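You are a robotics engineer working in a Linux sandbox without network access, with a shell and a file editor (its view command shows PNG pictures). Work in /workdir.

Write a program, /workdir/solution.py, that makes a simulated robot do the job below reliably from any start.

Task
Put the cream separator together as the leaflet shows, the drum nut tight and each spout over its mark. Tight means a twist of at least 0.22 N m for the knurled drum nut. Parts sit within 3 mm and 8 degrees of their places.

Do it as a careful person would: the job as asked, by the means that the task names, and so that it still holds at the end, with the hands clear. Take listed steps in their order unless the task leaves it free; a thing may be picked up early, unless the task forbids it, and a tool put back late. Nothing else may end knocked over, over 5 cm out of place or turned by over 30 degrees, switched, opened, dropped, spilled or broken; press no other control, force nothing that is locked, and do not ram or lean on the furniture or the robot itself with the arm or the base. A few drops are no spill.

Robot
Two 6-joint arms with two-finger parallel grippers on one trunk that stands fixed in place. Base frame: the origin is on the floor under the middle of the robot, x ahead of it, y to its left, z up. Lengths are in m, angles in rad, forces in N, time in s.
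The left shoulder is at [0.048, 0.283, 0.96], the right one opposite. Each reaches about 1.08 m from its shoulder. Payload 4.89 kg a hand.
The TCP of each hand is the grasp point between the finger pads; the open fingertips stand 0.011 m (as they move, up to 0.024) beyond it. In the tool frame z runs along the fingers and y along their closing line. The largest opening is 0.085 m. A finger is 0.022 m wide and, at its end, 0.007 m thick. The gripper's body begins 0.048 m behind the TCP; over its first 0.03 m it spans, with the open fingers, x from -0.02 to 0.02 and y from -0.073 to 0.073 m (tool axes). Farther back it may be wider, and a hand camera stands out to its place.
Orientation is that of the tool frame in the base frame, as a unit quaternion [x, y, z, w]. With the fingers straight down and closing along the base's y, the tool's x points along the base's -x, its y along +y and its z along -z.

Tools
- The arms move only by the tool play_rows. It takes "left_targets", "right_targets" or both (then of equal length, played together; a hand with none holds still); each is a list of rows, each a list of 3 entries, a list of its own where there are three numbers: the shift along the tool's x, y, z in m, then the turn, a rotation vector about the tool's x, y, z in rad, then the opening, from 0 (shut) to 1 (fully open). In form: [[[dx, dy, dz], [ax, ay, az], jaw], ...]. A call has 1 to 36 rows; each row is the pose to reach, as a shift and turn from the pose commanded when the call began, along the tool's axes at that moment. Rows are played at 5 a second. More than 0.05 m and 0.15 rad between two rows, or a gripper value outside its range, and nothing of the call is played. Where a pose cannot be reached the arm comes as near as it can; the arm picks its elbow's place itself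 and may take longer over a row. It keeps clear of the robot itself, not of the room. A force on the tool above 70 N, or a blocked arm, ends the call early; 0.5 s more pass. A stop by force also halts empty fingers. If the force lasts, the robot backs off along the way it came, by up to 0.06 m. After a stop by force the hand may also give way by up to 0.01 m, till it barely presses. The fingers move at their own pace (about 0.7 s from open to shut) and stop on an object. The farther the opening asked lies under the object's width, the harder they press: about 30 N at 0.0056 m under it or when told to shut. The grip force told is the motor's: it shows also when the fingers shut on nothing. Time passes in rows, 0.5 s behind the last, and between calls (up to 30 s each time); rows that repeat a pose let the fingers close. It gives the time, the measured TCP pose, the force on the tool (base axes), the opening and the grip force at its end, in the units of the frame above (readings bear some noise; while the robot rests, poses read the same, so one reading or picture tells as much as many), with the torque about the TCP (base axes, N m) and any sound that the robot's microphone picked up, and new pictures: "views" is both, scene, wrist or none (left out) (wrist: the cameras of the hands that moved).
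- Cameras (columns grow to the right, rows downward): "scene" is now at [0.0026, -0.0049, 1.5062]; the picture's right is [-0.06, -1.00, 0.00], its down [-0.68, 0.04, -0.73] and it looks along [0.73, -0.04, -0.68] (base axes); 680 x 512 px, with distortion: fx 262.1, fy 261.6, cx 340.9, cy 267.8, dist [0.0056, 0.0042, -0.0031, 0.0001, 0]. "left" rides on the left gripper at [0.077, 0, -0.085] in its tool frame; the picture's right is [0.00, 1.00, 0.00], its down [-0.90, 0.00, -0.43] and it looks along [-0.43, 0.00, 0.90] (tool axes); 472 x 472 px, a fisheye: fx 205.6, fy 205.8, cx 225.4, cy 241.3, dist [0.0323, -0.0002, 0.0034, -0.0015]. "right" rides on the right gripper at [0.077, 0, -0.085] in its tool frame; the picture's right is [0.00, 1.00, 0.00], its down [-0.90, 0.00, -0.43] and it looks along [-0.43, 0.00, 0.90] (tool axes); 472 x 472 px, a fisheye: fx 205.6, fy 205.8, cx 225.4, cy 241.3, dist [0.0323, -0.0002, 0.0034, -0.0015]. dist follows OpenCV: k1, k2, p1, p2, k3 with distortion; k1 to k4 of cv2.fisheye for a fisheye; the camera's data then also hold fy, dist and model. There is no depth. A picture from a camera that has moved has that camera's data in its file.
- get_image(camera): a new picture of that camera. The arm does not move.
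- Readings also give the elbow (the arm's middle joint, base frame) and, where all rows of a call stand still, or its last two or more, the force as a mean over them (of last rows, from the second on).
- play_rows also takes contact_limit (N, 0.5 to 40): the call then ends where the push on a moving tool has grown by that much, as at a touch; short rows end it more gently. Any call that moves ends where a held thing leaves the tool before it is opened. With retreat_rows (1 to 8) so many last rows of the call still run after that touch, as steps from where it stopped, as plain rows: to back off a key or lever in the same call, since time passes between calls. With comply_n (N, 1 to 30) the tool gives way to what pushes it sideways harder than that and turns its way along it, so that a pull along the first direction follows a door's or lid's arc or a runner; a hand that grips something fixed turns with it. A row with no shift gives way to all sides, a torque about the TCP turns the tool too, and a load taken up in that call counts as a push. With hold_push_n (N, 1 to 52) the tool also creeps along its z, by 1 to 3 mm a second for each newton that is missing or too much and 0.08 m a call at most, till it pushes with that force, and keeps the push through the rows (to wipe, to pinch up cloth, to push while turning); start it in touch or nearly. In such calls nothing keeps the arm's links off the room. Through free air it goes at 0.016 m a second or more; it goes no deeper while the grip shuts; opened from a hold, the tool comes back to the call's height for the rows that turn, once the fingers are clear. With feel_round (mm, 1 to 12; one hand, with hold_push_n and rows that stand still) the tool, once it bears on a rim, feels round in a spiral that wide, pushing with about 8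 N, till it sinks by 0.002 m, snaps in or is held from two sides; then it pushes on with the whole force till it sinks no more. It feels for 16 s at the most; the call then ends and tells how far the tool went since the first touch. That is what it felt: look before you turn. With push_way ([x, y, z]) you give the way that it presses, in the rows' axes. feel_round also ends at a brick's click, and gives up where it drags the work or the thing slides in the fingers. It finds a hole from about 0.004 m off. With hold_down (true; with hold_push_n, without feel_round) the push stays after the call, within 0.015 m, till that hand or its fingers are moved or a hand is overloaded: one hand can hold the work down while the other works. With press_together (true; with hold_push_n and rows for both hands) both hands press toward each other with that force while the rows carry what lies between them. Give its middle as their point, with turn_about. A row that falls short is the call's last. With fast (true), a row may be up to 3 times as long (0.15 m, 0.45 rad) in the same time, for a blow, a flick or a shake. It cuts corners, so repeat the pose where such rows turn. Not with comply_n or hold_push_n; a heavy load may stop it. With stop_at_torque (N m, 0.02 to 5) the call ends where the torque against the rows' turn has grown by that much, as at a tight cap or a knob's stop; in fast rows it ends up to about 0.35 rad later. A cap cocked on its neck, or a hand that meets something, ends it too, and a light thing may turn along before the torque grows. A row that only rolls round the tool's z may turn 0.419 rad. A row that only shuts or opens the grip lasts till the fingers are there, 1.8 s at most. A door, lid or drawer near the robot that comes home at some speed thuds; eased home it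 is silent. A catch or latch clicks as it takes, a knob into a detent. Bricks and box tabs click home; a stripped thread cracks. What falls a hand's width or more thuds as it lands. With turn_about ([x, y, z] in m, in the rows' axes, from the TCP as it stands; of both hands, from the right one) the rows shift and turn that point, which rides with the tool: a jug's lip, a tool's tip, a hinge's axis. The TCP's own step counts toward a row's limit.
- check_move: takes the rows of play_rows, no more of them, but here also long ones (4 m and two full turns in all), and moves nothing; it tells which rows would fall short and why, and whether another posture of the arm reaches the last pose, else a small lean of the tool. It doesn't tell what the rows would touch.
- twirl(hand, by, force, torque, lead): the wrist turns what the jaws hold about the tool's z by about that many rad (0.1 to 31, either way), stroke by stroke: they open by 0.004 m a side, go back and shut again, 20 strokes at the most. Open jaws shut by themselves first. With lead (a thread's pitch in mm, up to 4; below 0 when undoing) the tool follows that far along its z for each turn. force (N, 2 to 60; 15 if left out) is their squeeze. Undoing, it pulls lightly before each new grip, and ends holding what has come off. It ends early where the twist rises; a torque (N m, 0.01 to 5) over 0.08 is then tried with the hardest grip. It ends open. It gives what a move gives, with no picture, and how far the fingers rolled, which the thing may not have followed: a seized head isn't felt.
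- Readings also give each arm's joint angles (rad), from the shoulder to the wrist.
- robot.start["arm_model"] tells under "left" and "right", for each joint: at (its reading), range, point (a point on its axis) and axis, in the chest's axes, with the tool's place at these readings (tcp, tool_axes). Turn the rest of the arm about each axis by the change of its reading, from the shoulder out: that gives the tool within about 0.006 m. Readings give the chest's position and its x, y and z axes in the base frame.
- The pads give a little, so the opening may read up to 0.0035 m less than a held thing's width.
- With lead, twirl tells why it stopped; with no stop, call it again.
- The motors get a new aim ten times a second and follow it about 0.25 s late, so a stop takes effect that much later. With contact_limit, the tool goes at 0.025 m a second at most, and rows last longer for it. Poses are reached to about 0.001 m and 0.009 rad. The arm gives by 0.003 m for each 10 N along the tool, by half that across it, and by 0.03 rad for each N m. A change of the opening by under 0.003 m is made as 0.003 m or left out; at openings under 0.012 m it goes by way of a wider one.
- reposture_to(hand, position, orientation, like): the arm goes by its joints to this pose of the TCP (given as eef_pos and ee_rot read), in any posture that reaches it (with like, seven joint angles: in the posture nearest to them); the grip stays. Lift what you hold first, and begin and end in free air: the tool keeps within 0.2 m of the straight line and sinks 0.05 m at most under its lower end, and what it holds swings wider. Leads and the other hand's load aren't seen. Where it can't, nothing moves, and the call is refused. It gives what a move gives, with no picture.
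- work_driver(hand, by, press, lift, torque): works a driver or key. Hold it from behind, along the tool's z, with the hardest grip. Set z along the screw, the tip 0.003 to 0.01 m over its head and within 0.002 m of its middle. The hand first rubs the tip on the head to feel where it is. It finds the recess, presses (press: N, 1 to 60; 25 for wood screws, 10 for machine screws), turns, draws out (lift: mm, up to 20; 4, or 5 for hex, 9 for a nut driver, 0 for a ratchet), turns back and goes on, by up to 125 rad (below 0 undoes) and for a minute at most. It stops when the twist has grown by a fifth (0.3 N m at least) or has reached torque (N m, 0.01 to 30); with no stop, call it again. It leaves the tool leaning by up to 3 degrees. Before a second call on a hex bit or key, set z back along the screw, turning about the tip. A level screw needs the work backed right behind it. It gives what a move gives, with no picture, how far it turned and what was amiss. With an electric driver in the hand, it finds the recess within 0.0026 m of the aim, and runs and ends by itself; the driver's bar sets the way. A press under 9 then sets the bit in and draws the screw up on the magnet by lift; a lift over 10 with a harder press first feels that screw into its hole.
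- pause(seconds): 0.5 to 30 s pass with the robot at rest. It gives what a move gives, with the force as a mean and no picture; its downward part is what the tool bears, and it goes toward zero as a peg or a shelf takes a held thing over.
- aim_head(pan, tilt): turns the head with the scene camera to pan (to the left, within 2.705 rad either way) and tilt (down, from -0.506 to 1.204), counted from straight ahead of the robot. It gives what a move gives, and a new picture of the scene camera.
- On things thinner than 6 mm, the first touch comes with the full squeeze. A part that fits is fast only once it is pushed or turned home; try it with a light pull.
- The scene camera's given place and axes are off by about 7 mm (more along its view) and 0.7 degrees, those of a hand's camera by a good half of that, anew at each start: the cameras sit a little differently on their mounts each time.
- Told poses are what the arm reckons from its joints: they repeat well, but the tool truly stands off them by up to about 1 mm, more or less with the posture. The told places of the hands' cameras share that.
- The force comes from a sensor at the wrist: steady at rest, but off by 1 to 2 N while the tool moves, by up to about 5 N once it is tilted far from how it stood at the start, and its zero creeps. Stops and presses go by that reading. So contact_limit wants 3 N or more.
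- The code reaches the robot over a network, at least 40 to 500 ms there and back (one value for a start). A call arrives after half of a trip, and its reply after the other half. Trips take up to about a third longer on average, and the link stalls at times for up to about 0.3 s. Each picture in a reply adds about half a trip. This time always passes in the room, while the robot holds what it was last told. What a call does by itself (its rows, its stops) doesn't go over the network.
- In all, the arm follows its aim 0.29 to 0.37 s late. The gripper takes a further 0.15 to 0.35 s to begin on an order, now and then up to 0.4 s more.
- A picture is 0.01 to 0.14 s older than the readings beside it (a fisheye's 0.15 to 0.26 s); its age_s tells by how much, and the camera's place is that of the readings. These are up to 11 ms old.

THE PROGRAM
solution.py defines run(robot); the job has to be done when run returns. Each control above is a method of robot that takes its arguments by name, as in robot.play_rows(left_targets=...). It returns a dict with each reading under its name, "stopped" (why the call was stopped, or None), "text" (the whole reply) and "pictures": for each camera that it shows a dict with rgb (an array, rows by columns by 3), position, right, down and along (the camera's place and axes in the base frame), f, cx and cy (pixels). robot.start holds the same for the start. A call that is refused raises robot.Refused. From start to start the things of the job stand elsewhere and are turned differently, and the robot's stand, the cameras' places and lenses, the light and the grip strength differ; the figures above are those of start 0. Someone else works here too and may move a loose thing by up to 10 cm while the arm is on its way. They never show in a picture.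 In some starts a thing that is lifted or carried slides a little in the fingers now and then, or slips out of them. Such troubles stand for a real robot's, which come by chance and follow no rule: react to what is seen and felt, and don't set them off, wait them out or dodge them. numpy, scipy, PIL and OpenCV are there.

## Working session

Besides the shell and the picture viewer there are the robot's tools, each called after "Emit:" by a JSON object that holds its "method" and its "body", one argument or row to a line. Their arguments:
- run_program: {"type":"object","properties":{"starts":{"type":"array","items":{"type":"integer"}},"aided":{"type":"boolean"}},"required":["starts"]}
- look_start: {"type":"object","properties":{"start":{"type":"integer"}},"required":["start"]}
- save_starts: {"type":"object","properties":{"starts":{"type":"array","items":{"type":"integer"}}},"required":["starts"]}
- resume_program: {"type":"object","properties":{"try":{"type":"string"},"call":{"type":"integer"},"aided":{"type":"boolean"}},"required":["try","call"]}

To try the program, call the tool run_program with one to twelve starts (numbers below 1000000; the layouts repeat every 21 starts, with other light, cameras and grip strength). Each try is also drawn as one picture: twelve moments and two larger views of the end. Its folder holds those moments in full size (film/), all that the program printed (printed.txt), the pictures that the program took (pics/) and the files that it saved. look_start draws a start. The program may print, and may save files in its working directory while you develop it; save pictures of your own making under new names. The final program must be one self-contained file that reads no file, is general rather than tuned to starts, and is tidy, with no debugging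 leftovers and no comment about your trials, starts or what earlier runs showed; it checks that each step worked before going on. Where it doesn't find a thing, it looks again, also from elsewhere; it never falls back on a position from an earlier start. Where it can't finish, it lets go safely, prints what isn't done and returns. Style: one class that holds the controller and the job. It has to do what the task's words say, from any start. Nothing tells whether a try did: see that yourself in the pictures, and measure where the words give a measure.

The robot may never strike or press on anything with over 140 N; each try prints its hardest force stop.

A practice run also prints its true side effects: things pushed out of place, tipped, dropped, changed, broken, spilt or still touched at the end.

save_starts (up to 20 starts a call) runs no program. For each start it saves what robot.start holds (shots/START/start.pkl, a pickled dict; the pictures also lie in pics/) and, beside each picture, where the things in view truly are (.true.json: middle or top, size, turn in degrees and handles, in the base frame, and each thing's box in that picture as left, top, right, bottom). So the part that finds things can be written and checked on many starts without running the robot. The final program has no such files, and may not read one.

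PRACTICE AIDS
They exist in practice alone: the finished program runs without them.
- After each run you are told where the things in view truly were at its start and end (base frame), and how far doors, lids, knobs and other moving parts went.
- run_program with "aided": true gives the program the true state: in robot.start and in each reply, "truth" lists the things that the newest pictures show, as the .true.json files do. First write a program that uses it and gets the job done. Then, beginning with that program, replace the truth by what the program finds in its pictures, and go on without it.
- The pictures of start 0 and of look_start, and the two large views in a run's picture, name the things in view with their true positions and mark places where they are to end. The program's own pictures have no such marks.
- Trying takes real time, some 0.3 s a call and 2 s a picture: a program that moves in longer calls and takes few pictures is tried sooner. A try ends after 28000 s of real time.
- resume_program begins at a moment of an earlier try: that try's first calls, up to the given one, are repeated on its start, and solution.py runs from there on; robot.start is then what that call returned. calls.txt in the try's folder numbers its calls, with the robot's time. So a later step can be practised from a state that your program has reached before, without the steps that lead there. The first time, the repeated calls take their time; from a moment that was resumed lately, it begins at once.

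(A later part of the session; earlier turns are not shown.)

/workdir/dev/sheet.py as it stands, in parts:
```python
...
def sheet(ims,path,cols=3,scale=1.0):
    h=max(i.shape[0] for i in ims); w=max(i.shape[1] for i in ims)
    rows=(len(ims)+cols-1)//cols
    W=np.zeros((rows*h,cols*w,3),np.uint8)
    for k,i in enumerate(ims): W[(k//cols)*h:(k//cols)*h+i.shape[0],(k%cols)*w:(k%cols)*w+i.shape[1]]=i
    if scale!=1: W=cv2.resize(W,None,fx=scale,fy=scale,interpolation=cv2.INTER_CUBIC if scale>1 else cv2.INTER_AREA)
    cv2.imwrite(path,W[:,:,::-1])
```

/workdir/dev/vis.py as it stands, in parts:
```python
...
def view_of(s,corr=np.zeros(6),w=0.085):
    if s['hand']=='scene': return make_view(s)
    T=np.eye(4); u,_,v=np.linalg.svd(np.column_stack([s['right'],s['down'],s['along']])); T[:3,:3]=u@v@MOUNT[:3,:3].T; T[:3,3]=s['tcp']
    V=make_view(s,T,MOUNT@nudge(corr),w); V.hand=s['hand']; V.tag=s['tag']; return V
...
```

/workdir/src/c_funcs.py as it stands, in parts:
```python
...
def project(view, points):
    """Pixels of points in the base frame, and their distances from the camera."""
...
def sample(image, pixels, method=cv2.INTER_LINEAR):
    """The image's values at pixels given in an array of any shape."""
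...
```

```bash
cd /workdir && cat src/c_funcs.py
```

```text
class StepFailed(Exception):
    """A step cannot be done or did not come out as it should."""


def pose_of(position=(0, 0, 0), yaw=0.0, pitch=0.0, roll=0.0):
    pose = np.eye(4)
    pose[:3, :3] = Rotation.from_euler("ZYX", [yaw, pitch, roll]).as_matrix()
    pose[:3, 3] = position
    return pose


def nudge(change):
    """The pose for a shift and a rotation vector."""
    pose = np.eye(4)
    pose[:3, :3] = Rotation.from_rotvec(change[3:6]).as_matrix()
    pose[:3, 3] = change[:3]
    return pose


def change_between(start, end):
    """Shift and rotation vector from one pose to another, along the first one's axes."""
    step = np.linalg.inv(start) @ end
    return np.r_[step[:3, 3], Rotation.from_matrix(step[:3, :3]).as_rotvec()]


def shifted(pose, shift):
    moved = np.array(pose)
    moved[..., :3, 3] += shift
    return moved


def transform(poses, points):
    return points @ np.swapaxes(poses[..., :3, :3], -1, -2) + poses[..., None, :3, 3]


def unit(vectors):
    return vectors / (np.linalg.norm(vectors, axis=-1, keepdims=True) + 1e-12)


def wrap(angle):
    return (angle + np.pi) % (2 * np.pi) - np.pi


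def yaw_of(pose):
    return np.arctan2(pose[1, 0], pose[0, 0])


def tilt_of(pose):
    return np.arccos(np.clip(pose[2, 2], -1, 1))


FLIP = np.diag([-1.0, 1.0, -1.0, 1.0])


def tool_pose(position, yaw=0.0, lean=0.0):
    """Fingers down, leaning toward the heading yaw; the camera is behind them."""
    return pose_of(position, yaw, -lean) @ FLIP


def fingertip(opening):
    """How far the fingertips stand beyond the TCP."""
    return 0.0243 - 0.05715 * (1 - np.sqrt(1 - (opening / 0.1143 - 0.096) ** 2))


def ring(radius, height, count):
    """Points round a circle, with their outward and their tangent directions."""
    angle = (np.arange(count) + 0.5) * 2 * np.pi / count
    outward = np.column_stack([np.cos(angle), np.sin(angle), 0 * angle])
    return radius * outward + height * UP, outward, np.cross(UP, outward)


def sight_table(outline, points):
    """For each point, whether the part's own body lets it be seen, by elevation and azimuth."""
    solid = np.zeros((480, 400), np.uint8)
    cv2.fillPoly(solid, [np.round(outline * 4000 + (0, 8)).astype(np.int32)], 1)
    solid = cv2.erode(np.hstack([solid[:, ::-1], solid]), np.ones((3, 3), np.uint8))[:, 400:]
    elevation, azimuth = np.meshgrid((np.arange(18) + 0.5) * np.pi / 18 - np.pi / 2,
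                                     (np.arange(32) + 0.5) * np.pi / 16 - np.pi, indexing="ij")
    rays = np.stack([np.cos(elevation) * np.cos(azimuth), np.cos(elevation) * np.sin(azimuth),
                     np.sin(elevation)], -1).astype(np.float32)
    hidden = np.zeros((len(points), 18, 32), bool)
    size = np.hypot(2 * outline[:, 0].max(), outline[:, 1].max())
    for distance in np.r_[np.arange(1.5, 12, 1.5) * MM, np.arange(12 * MM, size, 2.5 * MM)]:
        at = (points.astype(np.float32)[:, None, None] + np.float32(distance) * rays) * 4000
        hidden |= solid[np.clip(at[..., 2] + 8.5, 0, 479).astype(int),
                        np.clip(np.hypot(at[..., 0], at[..., 1]) + 0.5, 0, 399).astype(int)] > 0
    return ~hidden


def build_model(name):
    """Edge samples, colour samples and a cloud of surface points of a part, in its own frame.

    An edge sample with a normal lies on a smooth wall and shows only where that is seen edge-on.
    """
    outline = np.array(OUTLINES[name], float) * MM
    edges, faces, cloud = [], [], []
    for before, start, end in zip(np.roll(outline, 1, 0), outline, np.roll(outline, -1, 0)):
        length = np.linalg.norm(end - start)
        along = (end - start) / length
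        if start[0] > 0 and along @ unit(start - before) < 0.9:
            points, _, tangent = ring(*start, int(np.clip(start[0] * 900, 16, 48)))
            edges.append(np.hstack([points, tangent, 0 * points]))
        if max(start[0], end[0]) == 0:
            continue
        count = int(np.ceil(length / 0.005))
        for share in np.arange(count) / count:
            radius, height = start + share * (end - start)
            cloud.append(ring(radius, height, int(radius * 1300) + 1)[0])
        count = int(length / 0.008)
        for share in (np.arange(count) + 0.5) / max(count, 1):
            radius, height = start + share * (end - start)
            points, outward, _ = ring(radius, height, 18)
            normal = -along[1] * outward + along[0] * UP
            if along[1] < -0.5:
                edges.append(np.hstack([points, along[0] * outward + along[1] * UP, normal]))
            points, outward, _ = ring(radius, height, 8)
            faces.append(np.hstack([points, -along[1] * outward + along[0] * UP]))
    if "spout" in name:
        ends = np.array(CHANNEL) * MM
        for share in np.linspace(0.08, 0.96, 12):
            x, top, bottom = ends[0] + share * (ends[1] - ends[0])
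            faces.append([[x, 0, bottom + 2 * MM, *UP]])
            for y in np.array([-1, 1]) * CHANNEL_HALF_WIDTH * MM:
                edges.append([[x, y, top, 1, 0, 0, 0, 0, 0]])
                cloud.append([[x, y, top], [x, y, bottom]])
    edges, faces, cloud = np.vstack(edges), np.vstack(faces), np.vstack(cloud)
    return SimpleNamespace(name=name, edges=edges, faces=faces, cloud=cloud,
                           edge_sight=sight_table(outline, edges[:, :3]),
                           face_sight=sight_table(outline, faces[:, :3]),
                           radius=outline[:, 0].max(), height=outline[:, 1].max())


def project(view, points):
    """Pixels of points in the base frame, and their distances from the camera."""
    local = (points - view.camera[:3, 3]) @ view.camera[:3, :3]
    flat = np.hypot(local[..., 0], local[..., 1]) + 1e-9
    if view.fisheye:
        angle = np.arctan2(flat, local[..., 2])
        radial = angle * np.polyval(np.r_[view.dist[::-1], 1], angle ** 2)
    else:
        slope = flat / np.maximum(local[..., 2], 1e-3)
        radial = slope * np.polyval([view.dist[1], view.dist[0], 1], slope ** 2)
    pixels = local[..., :2] * (radial / flat)[..., None] * view.focal + view.centre
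    return pixels, np.hypot(flat, local[..., 2])


def sample(image, pixels, method=cv2.INTER_LINEAR):
    """The image's values at pixels given in an array of any shape."""
    flat = pixels.reshape(-1, 2).astype(np.float32)
    grid = np.zeros((len(flat) // 1024 + 1, 1024, 2), np.float32)
    grid.reshape(-1, 2)[:len(flat)] = flat
    values = cv2.remap(image, grid, None, method).reshape((-1,) + image.shape[2:])
    return values[:len(flat)].reshape(pixels.shape[:-1] + image.shape[2:])


def hand_depth(view, opening):
    """For each pixel of a hand's camera, how far it sees before the hand or the lens rim ends it."""
    rows, columns = np.mgrid[:view.rgb.shape[0], :view.rgb.shape[1]]
    flat = (np.dstack([columns, rows]) - view.centre) / view.focal
    radial = np.linalg.norm(flat, axis=2, keepdims=True) + 1e-9
    angle = radial / (1 + view.dist[0] * radial ** 2)
    mount = np.linalg.inv(view.tool) @ view.camera
    rays = np.dstack([flat / radial * np.sin(angle), np.cos(angle)]) @ mount[:3, :3].T
    inverse = (1 / (rays + 1e-9)).astype(np.float32)
    half, tip = opening / 2, fingertip(opening)
    boxes = [((-0.04, -0.075, -0.12), (0.04, 0.075, -0.058))]
    for side in (-1, 1):
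        for width, inner, outer, top, bottom in (
                (0.0125, half - 0.0015, half + 0.009, tip - 0.04, tip + 0.0015),
                (0.01, half, half + 0.016, tip - 0.04, tip - 0.005),
                (0.017, half - 0.003, half + 0.035, tip - 0.06, tip - 0.035),
                (0.021, min(half, half / 2 + 0.002), 0.075, -0.07, tip - 0.048)):
            low, high = sorted((side * inner, side * outer))
            boxes.append(((-width, low, top), (width, high, bottom)))
    depth = np.where(radial[..., 0] < 1.11, 9, 0).astype(np.float32)
    for corners in boxes:
        first, second = ((corner - mount[:3, 3]).astype(np.float32) * inverse for corner in corners)
        enter, leave = np.minimum(first, second).max(2), np.maximum(first, second).min(2)
        depth = np.where((enter < leave) & (enter > 0), np.minimum(depth, enter), depth)
    return depth


def make_view(picture, tool=None, mount=None, opening=0.0):
    """A picture with its camera's pose, its edge directions and its colours against the table."""
    view = SimpleNamespace(
        rgb=picture["rgb"].astype(np.float32), tool=tool, fisheye=picture["model"] == "fisheye",
        dist=np.array(picture["dist"]), focal=np.array([picture["f"], picture["fy"]]),
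        centre=np.array([picture["cx"], picture["cy"]]), camera=np.eye(4))
    if tool is None:
        view.camera[:3] = np.column_stack(
            [picture[key] for key in ("right", "down", "along", "position")])
        view.depth = np.full(view.rgb.shape[:2], 9, np.float32)
    else:
        view.camera = tool @ mount
        view.depth = hand_depth(view, opening)
    smooth = cv2.GaussianBlur(view.rgb, (0, 0), 0.7)
    spots = np.mgrid[0.62:1.05:0.015, -0.5:0.5:0.015, TABLE:TABLE + 1].reshape(3, -1).T
    pixels, distance = project(view, spots)
    seen = sample(view.depth, pixels, cv2.INTER_NEAREST) > distance
    colours = sample(smooth, pixels[seen] if seen.any() else pixels)
    table = np.median(colours, 0)
    red, green, blue = np.log((smooth + 8) / (table + 8)).transpose(2, 0, 1)
    view.colour = np.dstack([(red + green + blue) / 3, red - green, (red + green) / 2 - blue])
    view.tone = np.sqrt((smooth + 4) / (table.mean() + 4))
    across, down = (cv2.Sobel(view.tone, cv2.CV_32F, *order) / 8 for order in ((1, 0), (0, 1)))
    doubled = np.dstack([(across ** 2 - down ** 2).sum(2), (2 * across * down).sum(2)])
    view.edges = doubled / (np.linalg.norm(doubled, axis=2, keepdims=True) + 0.035 ** 2)
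    return view


def in_sight(view, poses, samples, sight):
    """Pixels of a model's samples, whether they can be seen, and the cosine to their normals."""
    pixels, distance = project(view, transform(poses, samples[:, :3]))
    eye = ((view.camera[:3, 3] - poses[..., :3, 3])[..., None, :] @ poses[..., :3, :3])
    ray = unit(eye - samples[:, :3])
    elevation = np.minimum((np.arcsin(ray[..., 2]) / np.pi + 0.5) * 18, 17).astype(int)
    azimuth = ((np.arctan2(ray[..., 1], ray[..., 0]) / np.pi + 1) * 16).astype(int) % 32
    own = sight[np.arange(len(samples)), elevation, azimuth]
    free = sample(view.depth, pixels, cv2.INTER_NEAREST) > distance
    return pixels, own, free, (ray * samples[:, -3:]).sum(-1)


def visible_edges(view, model, poses):
    """Pixels and directions of the edge samples, which face the camera and which are unhidden."""
    pixels, own, free, facing = in_sight(view, poses, model.edges, model.edge_sight)
    ahead, _ = project(view, transform(poses, model.edges[:, :3] + MM * model.edges[:, 3:6]))
    own = own & (np.abs(facing) < 0.18)
    return pixels, unit(ahead - pixels), own, own & free


def colour_match(name, colours):
    mean, spread = np.array(COLOURS[name])
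    return np.exp(-0.5 * (((colours - mean) / spread) ** 2).sum(-1) / 3)


def edge_match(edges, pixels, direction):
    """Near 1 where a picture has an edge in that direction, near -1 where it has one across it."""
    found = sample(edges, pixels)
    x, y = direction[..., 0], direction[..., 1]
    return found[..., 0] * (y * y - x * x) - found[..., 1] * 2 * x * y


def evidence(view, model, poses):
    """How well a picture shows a part at each of the poses (0 to 1), and how much of it is in view."""
    pixels, direction, own, seen = visible_edges(view, model, poses)
    edges = (edge_match(view.edges, pixels, direction) * seen).sum(-1) / (seen.sum(-1) + 3)
    pixels, facing, free, cosine = in_sight(view, poses, model.faces, model.face_sight)
    weight = facing * free * np.maximum(cosine, 0)
    colour = (colour_match(model.name, sample(view.colour, pixels)) * weight).sum(-1)
    colour = colour / (weight.sum(-1) + 0.1)
    return np.maximum(edges, 0) * colour, seen.sum(-1) / (own.sum(-1) + 1)


def nearest_edges(view, model, pose, reach):
    """For the part's edge samples: indices, the picture's nearest edges, their normals, weights."""
    pixels, direction, _, seen = visible_edges(view, model, pose)
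    index = np.flatnonzero(seen)
    pixels, direction = pixels[index], direction[index]
    normal = direction[:, ::-1] * (1, -1)
    offsets = np.arange(-reach - 0.5, reach + 0.51, 0.125)
    line = pixels[:, None] + offsets[:, None] * normal[:, None]
    tone = sum(sample(view.tone, line + step * direction[:, None], cv2.INTER_CUBIC)
               for step in (-0.7, 0.7)) / 2
    slope, offsets = np.linalg.norm(tone[:, 8:] - tone[:, :-8], axis=2), offsets[4:-4]
    peak = np.zeros_like(slope)
    peak[:, 1:-1] = slope[:, 1:-1] * (slope[:, 1:-1] >= np.maximum(slope[:, 2:], slope[:, :-2]))
    best = (peak * np.exp(-(offsets / reach) ** 2)).argmax(1)
    strength = peak[np.arange(len(best)), best]
    weight = np.clip((strength - 0.025) / 0.1, 0, 1)
    return index, pixels + offsets[best][:, None] * normal, normal, np.sqrt(weight)


def fit_edges(sightings, spread, reaches=(2.5, 1.5, 1.0)):
    """The unknowns that lay models on the pictures' edges.

    sightings(unknowns) lists (view, model, pose); spread is how far off zero they may be.
    """
    spread = np.asarray(spread, float)
    scaled = np.zeros(len(spread))

    def misfit(values, matches):
        errors = [((project(view, transform(pose, model.edges[index, :3]))[0] - pixels)
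                   * normal).sum(1) * weight
                  for (view, model, pose), (index, pixels, normal, weight)
                  in zip(sightings(values * spread), matches)]
        errors = np.concatenate(errors) / 0.4
        return np.r_[errors / (1 + errors ** 2) ** 0.25, 1.5 * values]

    for reach in reaches:
        matches = [nearest_edges(*sighting, reach) for sighting in sightings(scaled * spread)]
        scaled = least_squares(misfit, scaled, args=(matches,), max_nfev=6).x
    return scaled * spread


def poses_round(pose, span, step, heights=(0,)):
    """The pose shifted over a square grid."""
    line = np.arange(-span, span + step / 2, step)
    shifts = np.stack(np.meshgrid(line, line, heights), -1).reshape(-1, 3)
    return shifted(np.tile(pose, (len(shifts), 1, 1)), shifts)


def support(views, model, poses):
    """The evidence of several pictures: mostly the best one's, a little the second's."""
    scores = [score * np.clip(share / 0.6, 0, 1)
              for score, share in (evidence(view, model, poses) for view in views)]
    scores = np.sort(scores, axis=0)[::-1]
    return scores[0] if len(views) == 1 else 0.7 * scores[0] + 0.3 * scores[1]


def best_pose(views, model, poses):
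    scores = np.concatenate([support(views, model, poses[first:first + 400])
                             for first in range(0, len(poses), 400)])
    return poses[scores.argmax()], scores.max()


def fit_mount(views, mount, model, housing):
    """The camera's true mount and the housing's pose, from pictures of it all round."""
    middle = np.array([0, 0, model.height, 1])
    sighted = []
    for view in views:
        pose, _ = best_pose([view], model, poses_round(housing, 0.015, 0.003))
        pose, _ = best_pose([view], model, poses_round(pose, 0.003, MM, np.arange(-3, 4) * 0.003))
        sighted.append(np.linalg.inv(view.camera) @ pose @ middle)
    spread = np.r_[0.003, 0.003, 0.005, [0.006] * 3, 0.02, 0.02]

    def misfit(change):
        place = shifted(housing, [*change[6:], 0]) @ middle
        errors = [(np.linalg.inv(view.tool @ mount @ nudge(change)) @ place - seen)[:3]
                  / (0.0005, 0.0005, 0.0015) for view, seen in zip(views, sighted)]
        return np.r_[np.concatenate(errors), change / spread]

    rough = least_squares(misfit, np.zeros(8), loss="soft_l1", x_scale=spread).x

    def sightings(change):
        for view in views:
            view.camera = view.tool @ mount @ nudge(rough + change)
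            yield view, model, shifted(housing, [*(rough + change)[6:], 0])

    change = fit_edges(sightings, spread / 2, (1.5, 1.0, 1.0))
    return mount @ nudge(rough + change), list(sightings(change))[0][2]


def turned(pose, yaws):
    """The pose turned about the vertical through its origin, by each of the angles."""
    poses = np.tile(pose, (len(yaws), 1, 1))
    poses[:, :3, :3] = Rotation.from_euler("z", yaws).as_matrix() @ pose[:3, :3]
    return poses


def aim_channel(views, model, pose):
    """The spout's pose turned so that its channel lies where the pictures show it."""
    edges, faces = (np.hypot(*samples[:, :2].T) > model.radius + 2 * MM
                    for samples in (model.edges, model.faces))
    channel = SimpleNamespace(name=model.name, edges=model.edges[edges], faces=model.faces[faces],
                              edge_sight=model.edge_sight[edges], face_sight=model.face_sight[faces])
    return best_pose(views, channel, turned(pose, np.radians(np.arange(0, 360, 0.75))))[0]


def likely_spots(views, model, spots, count):
    """The spots on the table where the pictures show the upright part's colour and its top edges."""
    faces = model.faces[(model.faces[:, 5] > 0.5) & (model.face_sight[:, -1].mean(1) > 0.7)]
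    faces = faces[np.linspace(0, len(faces) - 1, 10).astype(int), :3]
    edges = model.edges[(model.edge_sight[:, 14].mean(1) > 0.7) & ~model.edges[:, 6:].any(1)]
    edges = edges[np.linspace(0, len(edges) - 1, 30).astype(int)]
    best = np.zeros(len(spots))
    for view in views:
        pixels, distance = project(view, spots[:, None] + faces)
        free = sample(view.depth, pixels, cv2.INTER_NEAREST) > distance
        match = sample(colour_match(model.name, view.colour).astype(np.float32), pixels)
        colour = (match * free).sum(1) / np.maximum(free.sum(1), 6)
        keep = np.flatnonzero(colour > 0.25)
        pixels, _ = project(view, spots[keep, None] + edges[:, :3])
        ahead, _ = project(view, spots[keep, None] + edges[:, :3] + MM * edges[:, 3:6])
        agree = edge_match(cv2.GaussianBlur(view.edges, (0, 0), 0.8), pixels, unit(ahead - pixels))
        best[keep] = np.maximum(best[keep], colour[keep] * agree.mean(1))
    return spots[np.argsort(-best)[:count]]
```

```bash
cd /workdir && cat src/d_kin.py dev/vis.py dev/base.py dev/t1.py dev/t2.py solution.py
```

```text
def arm_posture(hand, tools):
    """For tool poses: the reach to spare, the wrist's roll, the arm's heading and balls round it."""
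    base = np.array([BASE_X, SIDE[hand] * BASE_Y, SHOULDER])
    along = tools[..., :3, 2]
    wrist = tools[..., :3, 3] - TOOL_LENGTH * along
    x, y, _ = np.moveaxis(wrist - base, -1, 0)
    heading = np.arctan2(y, x) + SIDE[hand] * np.arcsin(ARM_OFFSET / np.hypot(x, y))
    across = np.stack([-np.sin(heading), np.cos(heading), 0 * heading], -1)
    outward = unit(np.cross(along, across))
    bend = wrist - WRIST_OFFSET * outward
    forearm_end = bend + SIDE[hand] * ARM_OFFSET * across
    span = np.linalg.norm(forearm_end - base, axis=-1, keepdims=True)
    ahead = (UPPER_ARM ** 2 - FOREARM ** 2 + span ** 2) / (2 * span)
    line = (forearm_end - base) / span
    elbow = (base + ahead * line
             + np.sqrt(np.maximum(UPPER_ARM ** 2 - ahead ** 2, 0)) * np.cross(line, across))
    roll = np.arctan2((outward * tools[..., :3, 1]).sum(-1), -(outward * tools[..., :3, 0]).sum(-1))
    balls = [wrist + 0.02 * outward, (wrist + bend) / 2, bend - 0.02 * outward,
             (bend + forearm_end) / 2]
    balls += [forearm_end + share * (elbow - forearm_end) for share in np.linspace(0, 1, 7)]
    return SimpleNamespace(slack=UPPER_ARM + FOREARM - span[..., 0], roll=roll, heading=heading,
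                           line=line, balls=np.stack(balls, -2))


def hand_balls(opening):
    """Balls (x, y, z, radius) that fill the hand; the first eight are the fingers' ends."""
    half, tip = opening / 2, fingertip(opening)
    finger = [(0.007, half + 0.0035, tip - 0.004, 0.004), (-0.007, half + 0.0035, tip - 0.004, 0.004),
              (0, half + 0.005, tip - 0.016, 0.01), (0, half + 0.006, tip - 0.03, 0.011),
              (0, half + 0.015, tip - 0.05, 0.019), (0, half / 2 + 0.028, -0.055, 0.022),
              (0, 0.05 + opening / 10, -0.078, 0.02)]
    fingers = [(x, side * y, z, radius) for x, y, z, radius in finger for side in (-1, 1)]
    body = [(0, 0, -z, 0.04) for z in (0.095, 0.125, 0.155, 0.185, 0.215, 0.245)]
    camera = [(0.083, 0, -0.1, 0.025), (0.055, 0, -0.115, 0.012), (-0.043, 0, -0.1, 0.023)]
    return np.array(fingers + body + camera)


def clearance(hand, tools, opening, things, load=None, skip_fingers=False):
    """The gap that arm, hand and load leave to the table and the things (a tree of points)."""
    balls = hand_balls(opening)[8 if skip_fingers else 0:]
    links = arm_posture(hand, tools).balls
    centres = np.concatenate([transform(tools, balls[:, :3]), links], -2)
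    radii = np.r_[balls[:, 3], np.full(links.shape[-2], 0.048)]
    gaps = things.query(centres, distance_upper_bound=0.09)[0] - radii
    over_table = centres[..., 2] - radii - TABLE
    over_table[..., :0 if skip_fingers else 8] += 0.02
    gap = np.minimum(gaps, over_table).min(-1)
    if load is not None:
        gap = np.minimum(gap, things.query(transform(tools, load), distance_upper_bound=0.04)[0].min(-1))
    return np.minimum(gap, 0.04)


def within_reach(hand, tools, slack=0.004):
    """The poses, drawn in toward the arm's base as far as the arm's length demands."""
    for _ in range(6):
        posture = arm_posture(hand, tools)
        short = np.maximum(slack - posture.slack, 0)
        tools = shifted(tools, -short[..., None] * unit(posture.line * (1, 1, 0)))
    return tools


def between(hand, start, end, step, turn=0.12):
    """Tool poses that ease from start to end; the wrist rolls the way that its range allows."""
    ends = []
    for tool in (start, end):
        yaw, pitch, roll = Rotation.from_matrix((tool @ FLIP)[:3, :3]).as_euler("ZYX")
        spin = arm_posture(hand, tool)
        near = spin.heading + spin.roll
        ends.append(np.r_[tool[:3, 3], near + wrap(yaw - near), pitch, roll])
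    change = ends[1] - ends[0]
    rows = max(np.linalg.norm(change[:3]) / step, np.linalg.norm(change[3:]) / turn)
    count = int(np.ceil(rows * 1.26 + 1e-9))
    time = np.arange(1, count + 1) / count
    shares = time - np.sin(2 * np.pi * time) / (8 * np.pi)
    return np.array([pose_of(values[:3], *values[3:]) @ FLIP
                     for values in ends[0] + shares[:, None] * change])


def grip_poses(grip, headings=24):
    """The tool's poses in the part's frame for a grip, with their leans and the grip's width."""
    width, lowest, floor, offset = np.array(grip[:4]) * MM
    tools, leans = [], []
    for degrees in range(-grip[5], grip[5] + 1, 8):
        lean = np.radians(degrees)
        tip = max(lowest, floor + 0.011 * abs(np.sin(lean)))
        if offset == 0:
            places = [(0, yaw) for yaw in np.arange(headings) * 2 * np.pi / headings]
        elif grip[4] == "across":
            places = [(0, 0), (0, np.pi)]
        else:
            places = [(angle, angle + side * np.pi / 2)
                      for angle in np.radians(np.arange(45, 316, 15)) for side in (-1, 1)]
        for angle, yaw in places:
            tool = tool_pose((offset * np.cos(angle), offset * np.sin(angle), tip), yaw, lean)
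            tools.append(shifted(tool, -fingertip(width) * tool[:3, 2]))
            leans.append(lean)
    return np.array(tools), np.array(leans), width
import sys,pickle,time; sys.path.insert(0,'/workdir/dev')
for f in ('a_head','b_colours','c_funcs'): exec(open(f'/workdir/src/{f}.py').read())
from truth import truth, axis_xy
from sheet import sheet
np.set_printoptions(precision=3,suppress=True,linewidth=200)
MOUNT=np.eye(4); MOUNT[:3,3]=CAMERA_PLACE
_a=CAMERA_PITCH; MOUNT[:3,:3]=np.column_stack([[0,1,0],[-np.cos(_a),0,-np.sin(_a)],[-np.sin(_a),0,np.cos(_a)]])
def view_of(s,corr=np.zeros(6),w=0.085):
    if s['hand']=='scene': return make_view(s)
    T=np.eye(4); u,_,v=np.linalg.svd(np.column_stack([s['right'],s['down'],s['along']])); T[:3,:3]=u@v@MOUNT[:3,:3].T; T[:3,3]=s['tcp']
    V=make_view(s,T,MOUNT@nudge(corr),w); V.hand=s['hand']; V.tag=s['tag']; return V
def true_poses(i):
    D=truth(i); P={}
    for n,t in D.items():
        if t['tilt']==0: P[n.replace('knurled ','')]=pose_of([*axis_xy(t),TABLE],np.radians(t['yaw']-90))
    return P
def draw(view,items,k=3,box=None):
    im=cv2.resize(view.rgb.astype(np.uint8),None,fx=k,fy=k,interpolation=cv2.INTER_CUBIC)
    for m,pose in items:
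        px,d,own,seen=visible_edges(view,m,pose)
        for q in (px[seen]+0.5)*k-0.5: cv2.circle(im,(int(q[0]*16),int(q[1]*16)),16,(255,0,255),-1,cv2.LINE_AA,4)
    return im
import numpy as np, cv2, pickle, os, sys, time
from scipy.spatial.transform import Rotation as Rot

def down(yaw=0.0):
    return Rot.from_euler('z', yaw).as_matrix() @ np.diag([-1.0, 1.0, -1.0])

CAM_P = np.array([0.077, 0, -0.085])
def cam_axes():
    a = np.arcsin(0.4285)
    along = np.array([-np.sin(a), 0, np.cos(a)]); right = np.array([0, 1., 0])
    return np.column_stack([right, np.cross(along, right), along])

class Ctl:
    def __init__(s, robot):
        s.r = robot; s.last = robot.start; s.jaw = {'left': 1.0, 'right': 1.0}; s.shots = []
    def pose(s, h):
        return np.array(s.last[h + '_eef_pos']), Rot.from_quat(s.last[h + '_ee_rot']).as_matrix()
    def rows(s, h, p, R=None, jaw=None, step=0.04, astep=0.13):
        p0, R0 = s.pose(h)
        if R is None: R = R0
        if jaw is not None: s.jaw[h] = jaw
        d = R0.T @ (np.array(p) - p0); w = Rot.from_matrix(R0.T @ R).as_rotvec()
        n = int(max(1, np.ceil(np.linalg.norm(d) / step), np.ceil(np.linalg.norm(w) / astep)))
        return [[list(d * k / n), list(w * k / n), s.jaw[h]] for k in range(1, n + 1)]
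    def move(s, h, p, R=None, jaw=None, step=0.04, astep=0.13, hold=1, **kw):
        while True:
            rows = s.rows(h, p, R, jaw, step, astep)
            done = len(rows) + hold <= 36
            rows = rows + [rows[-1]] * hold if done else rows[:30]
            s.last = s.r.play_rows(**{h + '_targets': rows}, **kw)
            if s.last['stopped']: print('STOPPED', s.last['stopped']); return s.last
            if done: return s.last
    def snap(s, h, tag):
        rep = s.r.get_image(camera=h)
        pic = rep['pictures'][h]
        d = dict(pic); d['tag'] = tag; d['hand'] = h
        if h != 'scene': d['tcp'], d['R'] = s.pose(h)
        d['truth'] = rep.get('truth')
        s.shots.append(d)
        return d
    def save(s):
        pickle.dump(s.shots, open('shots.pkl', 'wb'))
    def look_pose(s, target, dist, yaw, pitch):
        """camera looks at target; pitch: angle of view axis from straight down"""
        Rt = down(yaw) @ Rot.from_euler('y', -(pitch - np.arcsin(0.4285))).as_matrix()
        al = Rt @ cam_axes()[:, 2]
        return np.array(target) - dist * al - Rt @ CAM_P, Rt
exec(open('dev/vis.py').read())
M={n:build_model(n) for n in OUTLINES}
COLOURS['housing']=((-0.4,1.5,0.7),(0.7,0.7,0.6))
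DATA={}; COL={n:[] for n in M}
for i in (1,2,4,6,9,10,11,13,15,17):
    S=pickle.load(open(f'runs/006_start{i}/shots.pkl','rb')); P=true_poses(i)
    t=time.time(); out={}
    for h in HANDS:
        V=[view_of(s) for s in S if s['hand']==h]
        H,e=best_pose([V[1]],M['housing'],poses_round(pose_of([0.82,0,TABLE]),0.12,0.005))
        mount,H=fit_mount([v for v in V if evidence(v,M['housing'],H)[1]>0.6],MOUNT,M['housing'],H)
        out[h]=(change_between(MOUNT,mount),H); P['housing']=H
        err=[]
        for v in V:
            v.camera=v.tool@mount
            for n in P:
                if evidence(v,M['housing'],P[n])[1]>0.9 or n=='housing':
                    if v.tag=='survey':
                        y=fit_edges(lambda y:[(v,M[n],shifted(P[n],[y[0],y[1],0]))],[0.01]*2); err.append(y*1000)
                    if v.tag=='survey' or n=='housing':
                        px,own,free,cs=in_sight(v,P[n],M[n].faces,M[n].face_sight)
                        COL[n].append(sample(v.colour,px)[own&free&(cs>0.35)])
        print(i,h,e.round(2),(out[h][0]*1000).round(1),(H[:2,3]*1000).round(1),'err mean',np.mean(err,0).round(1),'sd',np.std(err,0).round(1),len(err),round(time.time()-t))
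    DATA[i]=out
pickle.dump(DATA,open('dev/cal6.pkl','wb'))
for n,c in COL.items():
    a=np.vstack(c); print(n,len(c),'med',np.median(a,0).round(2),'10%',np.percentile(a,10,0).round(2),'90%',np.percentile(a,90,0).round(2))
exec(open('dev/vis.py').read())
M={n:build_model(n) for n in OUTLINES}
DATA=pickle.load(open('dev/cal6.pkl','rb'))
G=np.mgrid[0.55:1.2:0.004,-0.72:0.72:0.004,TABLE:TABLE+1].reshape(3,-1).T
for i in map(int,sys.argv[1:]):
    S=pickle.load(open(f'runs/006_start{i}/shots.pkl','rb')); P=true_poses(i); P['housing']=DATA[i]['left'][1]
    V=[view_of(s,DATA[i][s['hand']][0]) for s in S if s['tag']=='survey']
    t=time.time(); line=''
    for n,m in M.items():
        if n=='housing' or n not in P: continue
        free=np.ones(len(G),bool)
        free&=np.linalg.norm(G-P['housing'][:3,3],axis=1)>0.06+m.radius
        sp=likely_spots(V,m,G[free],400); C=shifted(np.tile(np.eye(4),(len(sp),1,1)),sp)
        sc=np.concatenate([support(V,m,C[k:k+400]) for k in range(0,len(C),400)])
        d=np.linalg.norm(sp-P[n][:3,3],axis=1)
        k=np.where(d>0.02,sc,0).argmax(); near=min(P,key=lambda o:np.linalg.norm(P[o][:3,3]-sp[k])); dn=np.linalg.norm(P[near][:3,3]-sp[k])
        line+=' %s %.2f/%.2f%s'%(n.split()[-1][:4],np.where(d<0.006,sc,0).max(),np.where(d>0.02,sc,0).max(),'('+near.split()[-1][:4]+')' if dn<0.06 and near!=n and sc[k]>0.2 else '')
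        if 'spout' in n: line+=' y%.0f'%np.degrees(wrap(yaw_of(aim_channel(V,m,C[sc.argmax()]))-yaw_of(P[n])))
    print(i,line,round(time.time()-t),flush=True)
import sys; sys.path.insert(0,'/workdir/dev')
from base import *
def run(robot):
    c=Ctl(robot)
    def both(pl,Rl,pr,Rr):
        a=c.rows('left',pl,Rl); b=c.rows('right',pr,Rr); n=max(len(a),len(b))+1
        c.last=robot.play_rows(left_targets=a+[a[-1]]*(n-len(a)),right_targets=b+[b[-1]]*(n-len(b)))
    def T(yaw,tilt): return down(yaw)@Rot.from_euler('y',-tilt).as_matrix()
    both([0.5,0.55,1.08],down(0),[0.5,-0.55,1.08],down(0))
    c.last=robot.aim_head(pan=0,tilt=0.72)
    c.snap('scene','scene')
    both([0.84,0.45,1.02],T(0,0.15),[0.84,-0.45,1.02],T(0,0.15))
    c.snap('left','survey'); c.snap('right','survey')
    for h,sg in (('left',1),('right',-1)):
        c.move(h,[0.82,sg*0.15,1.02],T(0,0.15)); c.snap(h,'survey')
        c.move(h,[0.78,sg*0.03,0.90],T(0,0)); c.snap(h,'cal')
        c.move(h,[0.78,sg*0.03,0.90],T(-sg*1.9,0)); c.snap(h,'cal')
        c.move(h,[0.78,sg*0.03,0.90],T(0,0))
        c.move(h,[0.78,sg*0.03,0.90],T(sg*1.5,0)); c.snap(h,'cal')
        p,R=c.look_pose([0.80,0,0.82],0.25,-sg*0.7,0.85)
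        c.move(h,p+[0,0,0.03],R); c.snap(h,'side')
        c.move(h,[0.6,sg*0.45,1.05],down(0))
    c.save()
```

```bash
cd /workdir && ls pics | tail -40; cat dev/truth.py dev/sheet.py; cat runs/006_start1/printed.txt | head -30; cat runs/006_start1/calls.txt | head -30; python -c "
import json;print(json.dumps(json.load(open('shots/1/pics/000_scene.true.json')))[:2500])"
```

```text
a.png
all_scene.png
b0.png
b1.png
b2.png
z0.png
import json, numpy as np
def truth(i):
    D={}
    for c in ['scene','left','right']:
        for th in json.load(open(f'/workdir/shots/{i}/pics/000_{c}.true.json'))['things']: D[th['name']]=th
    return D
def axis_xy(t):
    c=np.array(t['centre'][:2])
    if 'spout' in t['name']:
        a=np.radians(t['yaw']); c=c+0.036*np.array([-np.sin(a),np.cos(a)])
    return c
import sys,pickle,cv2,numpy as np
def sheet(ims,path,cols=3,scale=1.0):
    h=max(i.shape[0] for i in ims); w=max(i.shape[1] for i in ims)
    rows=(len(ims)+cols-1)//cols
    W=np.zeros((rows*h,cols*w,3),np.uint8)
    for k,i in enumerate(ims): W[(k//cols)*h:(k//cols)*h+i.shape[0],(k%cols)*w:(k%cols)*w+i.shape[1]]=i
    if scale!=1: W=cv2.resize(W,None,fx=scale,fy=scale,interpolation=cv2.INTER_CUBIC if scale>1 else cv2.INTER_AREA)
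    cv2.imwrite(path,W[:,:,::-1])
1 3.0 s play_rows
2 4.2 s aim_head
3 4.4 s get_image
4 7.3 s play_rows
5 7.4 s get_image
6 7.6 s get_image
7 10.3 s play_rows
8 10.4 s get_image
9 12.4 s play_rows
10 12.6 s get_image
11 16.6 s play_rows
12 16.8 s get_image
13 20.9 s play_rows
14 24.2 s play_rows
15 24.4 s get_image
16 29.1 s play_rows
17 29.2 s get_image
18 32.5 s play_rows
19 35.0 s play_rows
20 35.2 s get_image
21 37.3 s play_rows
22 37.4 s get_image
23 41.5 s play_rows
24 41.6 s get_image
25 45.6 s play_rows
26 49.1 s play_rows
27 49.2 s get_image
28 53.9 s play_rows
29 54.0 s get_image
30 57.2 s play_rows
{"time_s": 0.0, "things": [{"name": "drum bottom", "centre": [0.753, 0.2, 0.779], "size": [0.092, 0.092, 0.078], "yaw": 4.0, "tilt": 0, "foot_top_z": [0.74, 0.818], "box": [300, 236, 326, 262]}, {"name": "disc stack", "centre": [0.703, 0.082, 0.764], "size": [0.066, 0.066, 0.048], "yaw": -127.0, "tilt": 0, "foot_top_z": [0.74, 0.788], "box": [335, 253, 354, 273]}, {"name": "parting cone", "centre": [0.658, 0.498, 0.758], "size": [0.075, 0.073, 0.036], "yaw": 126.0, "tilt": 0, "foot_top_z": [0.74, 0.776], "box": [212, 254, 234, 273]}, {"name": "drum hood", "centre": [0.936, 0.073, 0.77], "size": [0.084, 0.084, 0.06], "yaw": 162.0, "tilt": 0, "foot_top_z": [0.74, 0.8], "box": [343, 207, 362, 230]}, {"name": "milk spout", "centre": [0.647, -0.167, 0.754], "size": [0.124, 0.196, 0.029], "yaw": -42.0, "tilt": 0, "foot_top_z": [0.74, 0.769], "box": [391, 260, 448, 304]}, {"name": "cream spout", "centre": [1.012, 0.281, 0.754], "size": [0.124, 0.196, 0.029], "yaw": -107.0, "tilt": 0, "foot_top_z": [0.74, 0.769], "box": [291, 192, 324, 221]}, {"name": "float chamber", "centre": [0.846, -0.244, 0.76], "size": [0.124, 0.124, 0.041], "yaw": -7.0, "tilt": 0, "foot_top_z": [0.74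, 0.781], "box": [420, 226, 458, 257]}, {"name": "milk float", "centre": [0.79, 0.464, 0.752], "size": [0.049, 0.049, 0.023], "yaw": 11.0, "tilt": 0, "foot_top_z": [0.74, 0.763], "box": [238, 235, 252, 245]}, {"name": "supply tank", "centre": [0.901, -0.455, 0.781], "size": [0.169, 0.169, 0.082], "yaw": 66.0, "tilt": 0, "foot_top_z": [0.74, 0.822], "box": [474, 207, 530, 250]}, {"name": "tank tap", "centre": [0.631, -0.344, 0.785], "size": [0.026, 0.026, 0.09], "yaw": -63.0, "tilt": 0, "foot_top_z": [0.74, 0.83], "box": [474, 272, 491, 294]}, {"name": "knurled drum nut", "centre": [0.623, 0.275, 0.747], "size": [0.036, 0.036, 0.014], "yaw": 108.0, "tilt": 0, "foot_top_z": [0.74, 0.754], "box": [278, 272, 290, 283]}]}
```

View /workdir/runs/006_start1/film.png

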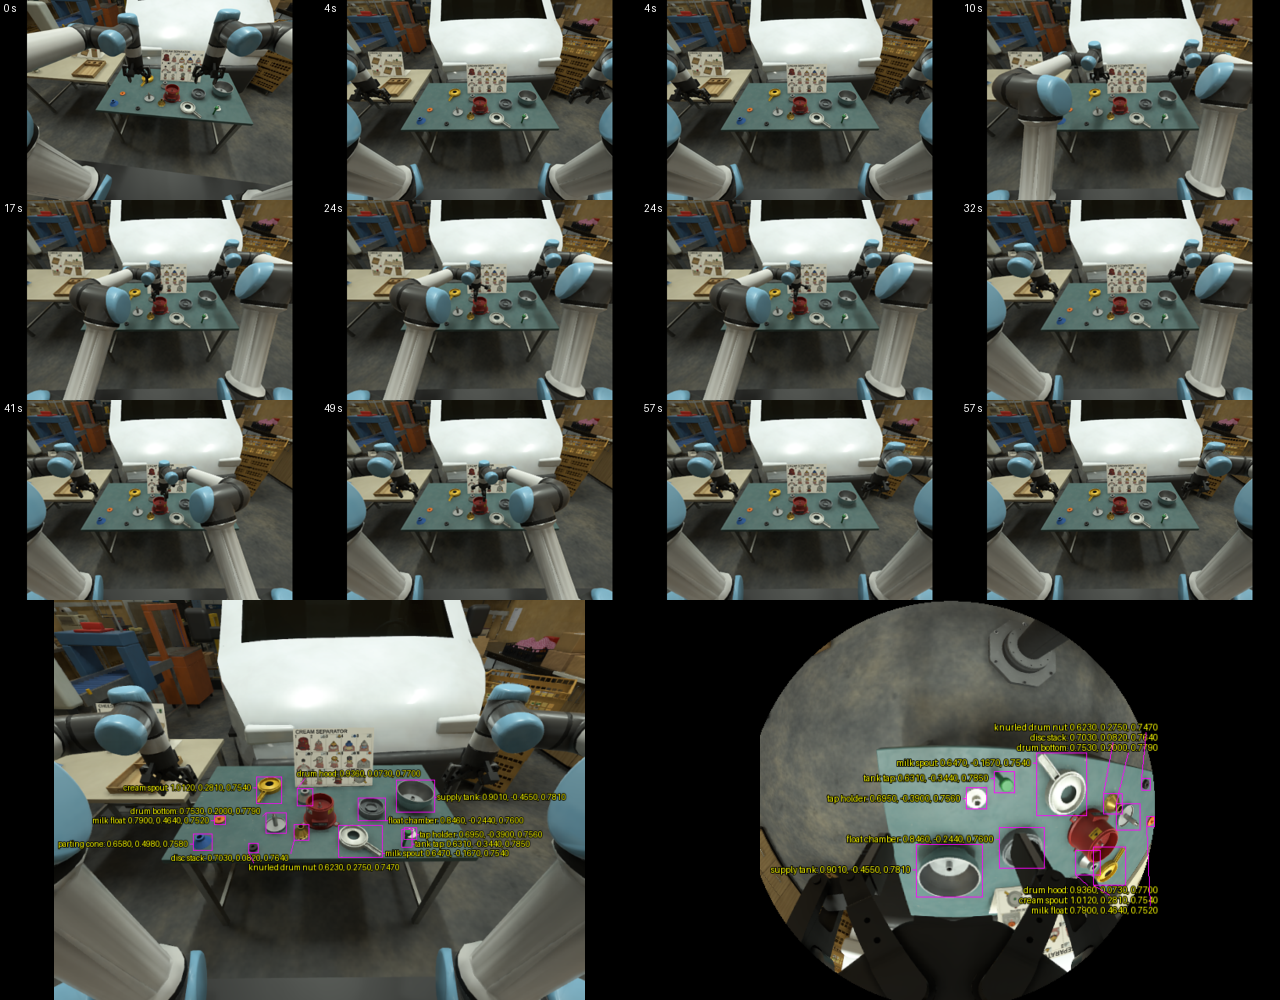

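```bash
cd /workdir && cat > dev/t4.py <<'EOF'
exec(open('dev/vis.py').read())
S=pickle.load(open('runs/004_start0/shots.pkl','rb'))
print([(k,s['hand'],s['tag']) for k,s in enumerate(S)])
ims=[]
for i in (1,2,4):
    S=pickle.load(open(f'runs/006_start{i}/shots.pkl','rb'))
    ims+=[s['rgb'][100:330,120:350] for s in S if s['tag']=='side']
sheet(ims,'pics/a.png',3,2.0)
EOF
OMP_NUM_THREADS=1 python dev/t4.py
```

```text
[(0, 'left', 'housing'), (1, 'left', 'housing'), (2, 'left', 'housing'), (3, 'left', 'housing'), (4, 'left', 'housing'), (5, 'left', 'housing'), (6, 'left', 'housing'), (7, 'left', 'housing'), (8, 'left', 'housing_side'), (9, 'left', 'housing_side'), (10, 'left', 'housing_side'), (11, 'left', 'drum bottom'), (12, 'left', 'drum bottom'), (13, 'left', 'drum bottom'), (14, 'left', 'disc stack'), (15, 'left', 'disc stack'), (16, 'left', 'disc stack'), (17, 'left', 'parting cone'), (18, 'left', 'parting cone'), (19, 'left', 'parting cone'), (20, 'left', 'drum hood'), (21, 'left', 'drum hood'), (22, 'left', 'drum hood'), (23, 'left', 'cream spout'), (24, 'left', 'cream spout'), (25, 'left', 'cream spout'), (26, 'left', 'milk float'), (27, 'left', 'milk float'), (28, 'left', 'milk float'), (29, 'left', 'knurled drum nut'), (30, 'left', 'knurled drum nut'), (31, 'left', 'knurled drum nut'), (32, 'right', 'housing'), (33, 'right', 'housing'), (34, 'right', 'housing'), (35, 'right', 'housing'), (36, 'right', 'housing'), (37, 'right', 'housing'), (38, 'right', 'housing'), (39, 'right', 'housing'), (40, 'right', 'milk spout'), (41, 'right', 'milk spout'), (42, 'right', 'milk spout'), (43, 'right', 'float chamber'), (44, 'right', 'float chamber'), (45, 'right', 'float chamber'), (46, 'right', 'supply tank'), (47, 'right', 'supply tank'), (48, 'right', 'supply tank'),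 (49, 'right', 'tank tap'), (50, 'right', 'tank tap'), (51, 'right', 'tank tap'), (52, 'right', 'tap holder'), (53, 'right', 'tap holder'), (54, 'right', 'tap holder')]
```

View /workdir/pics/a.png

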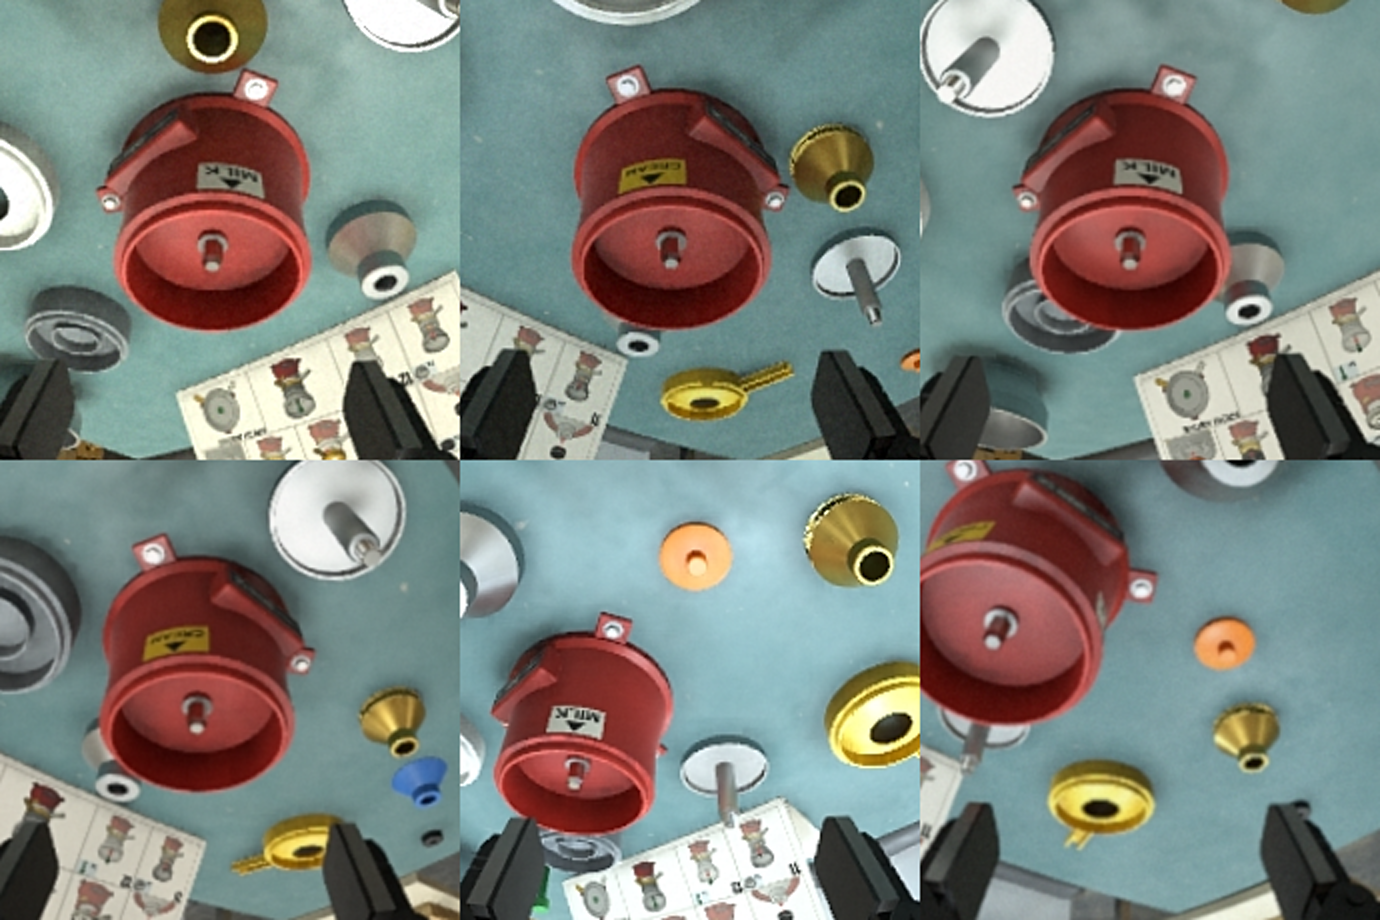

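```bash
cd /workdir && cat > dev/t4.py <<'EOF'
exec(open('dev/vis.py').read())
DATA=pickle.load(open('dev/cal6.pkl','rb'))
ims=[]; orth=[]
for i in (1,2,4,6,9,10,11,13,15,17):
    S=pickle.load(open(f'runs/006_start{i}/shots.pkl','rb'))
    for s in S:
        if s['tag']=='side':
            v=view_of(s,DATA[i][s['hand']][0]); H=DATA[i][s['hand']][1]
            az=np.radians(np.arange(80,280,0.4)); z=np.arange(105,60,-0.5)*MM
            A,Z=np.meshgrid(az,z); r=0.0635
            P=np.dstack([r*np.cos(A),r*np.sin(A),Z])+H[:3,3]
            im=sample(v.rgb,project(v,P)[0]).astype(np.uint8)
            for d in range(80,280,10): im[:6 if d%50 else 14,int((d-80)/0.4)]=255
            ims.append(im)
        if s['tag']=='scene':
            v=view_of(s)
            Y,X=np.meshgrid(np.arange(0.75,-0.75,-0.004),np.arange(1.8,0.5,-0.004))
            P=np.dstack([X,Y,0*X+TABLE]); orth.append(sample(v.rgb,project(v,P)[0]).astype(np.uint8))
sheet(ims,'pics/a.png',2,1.3); sheet(orth,'pics/b0.png',4,1.0)
EOF
OMP_NUM_THREADS=1 python dev/t4.py
```

```text
(no output)
```

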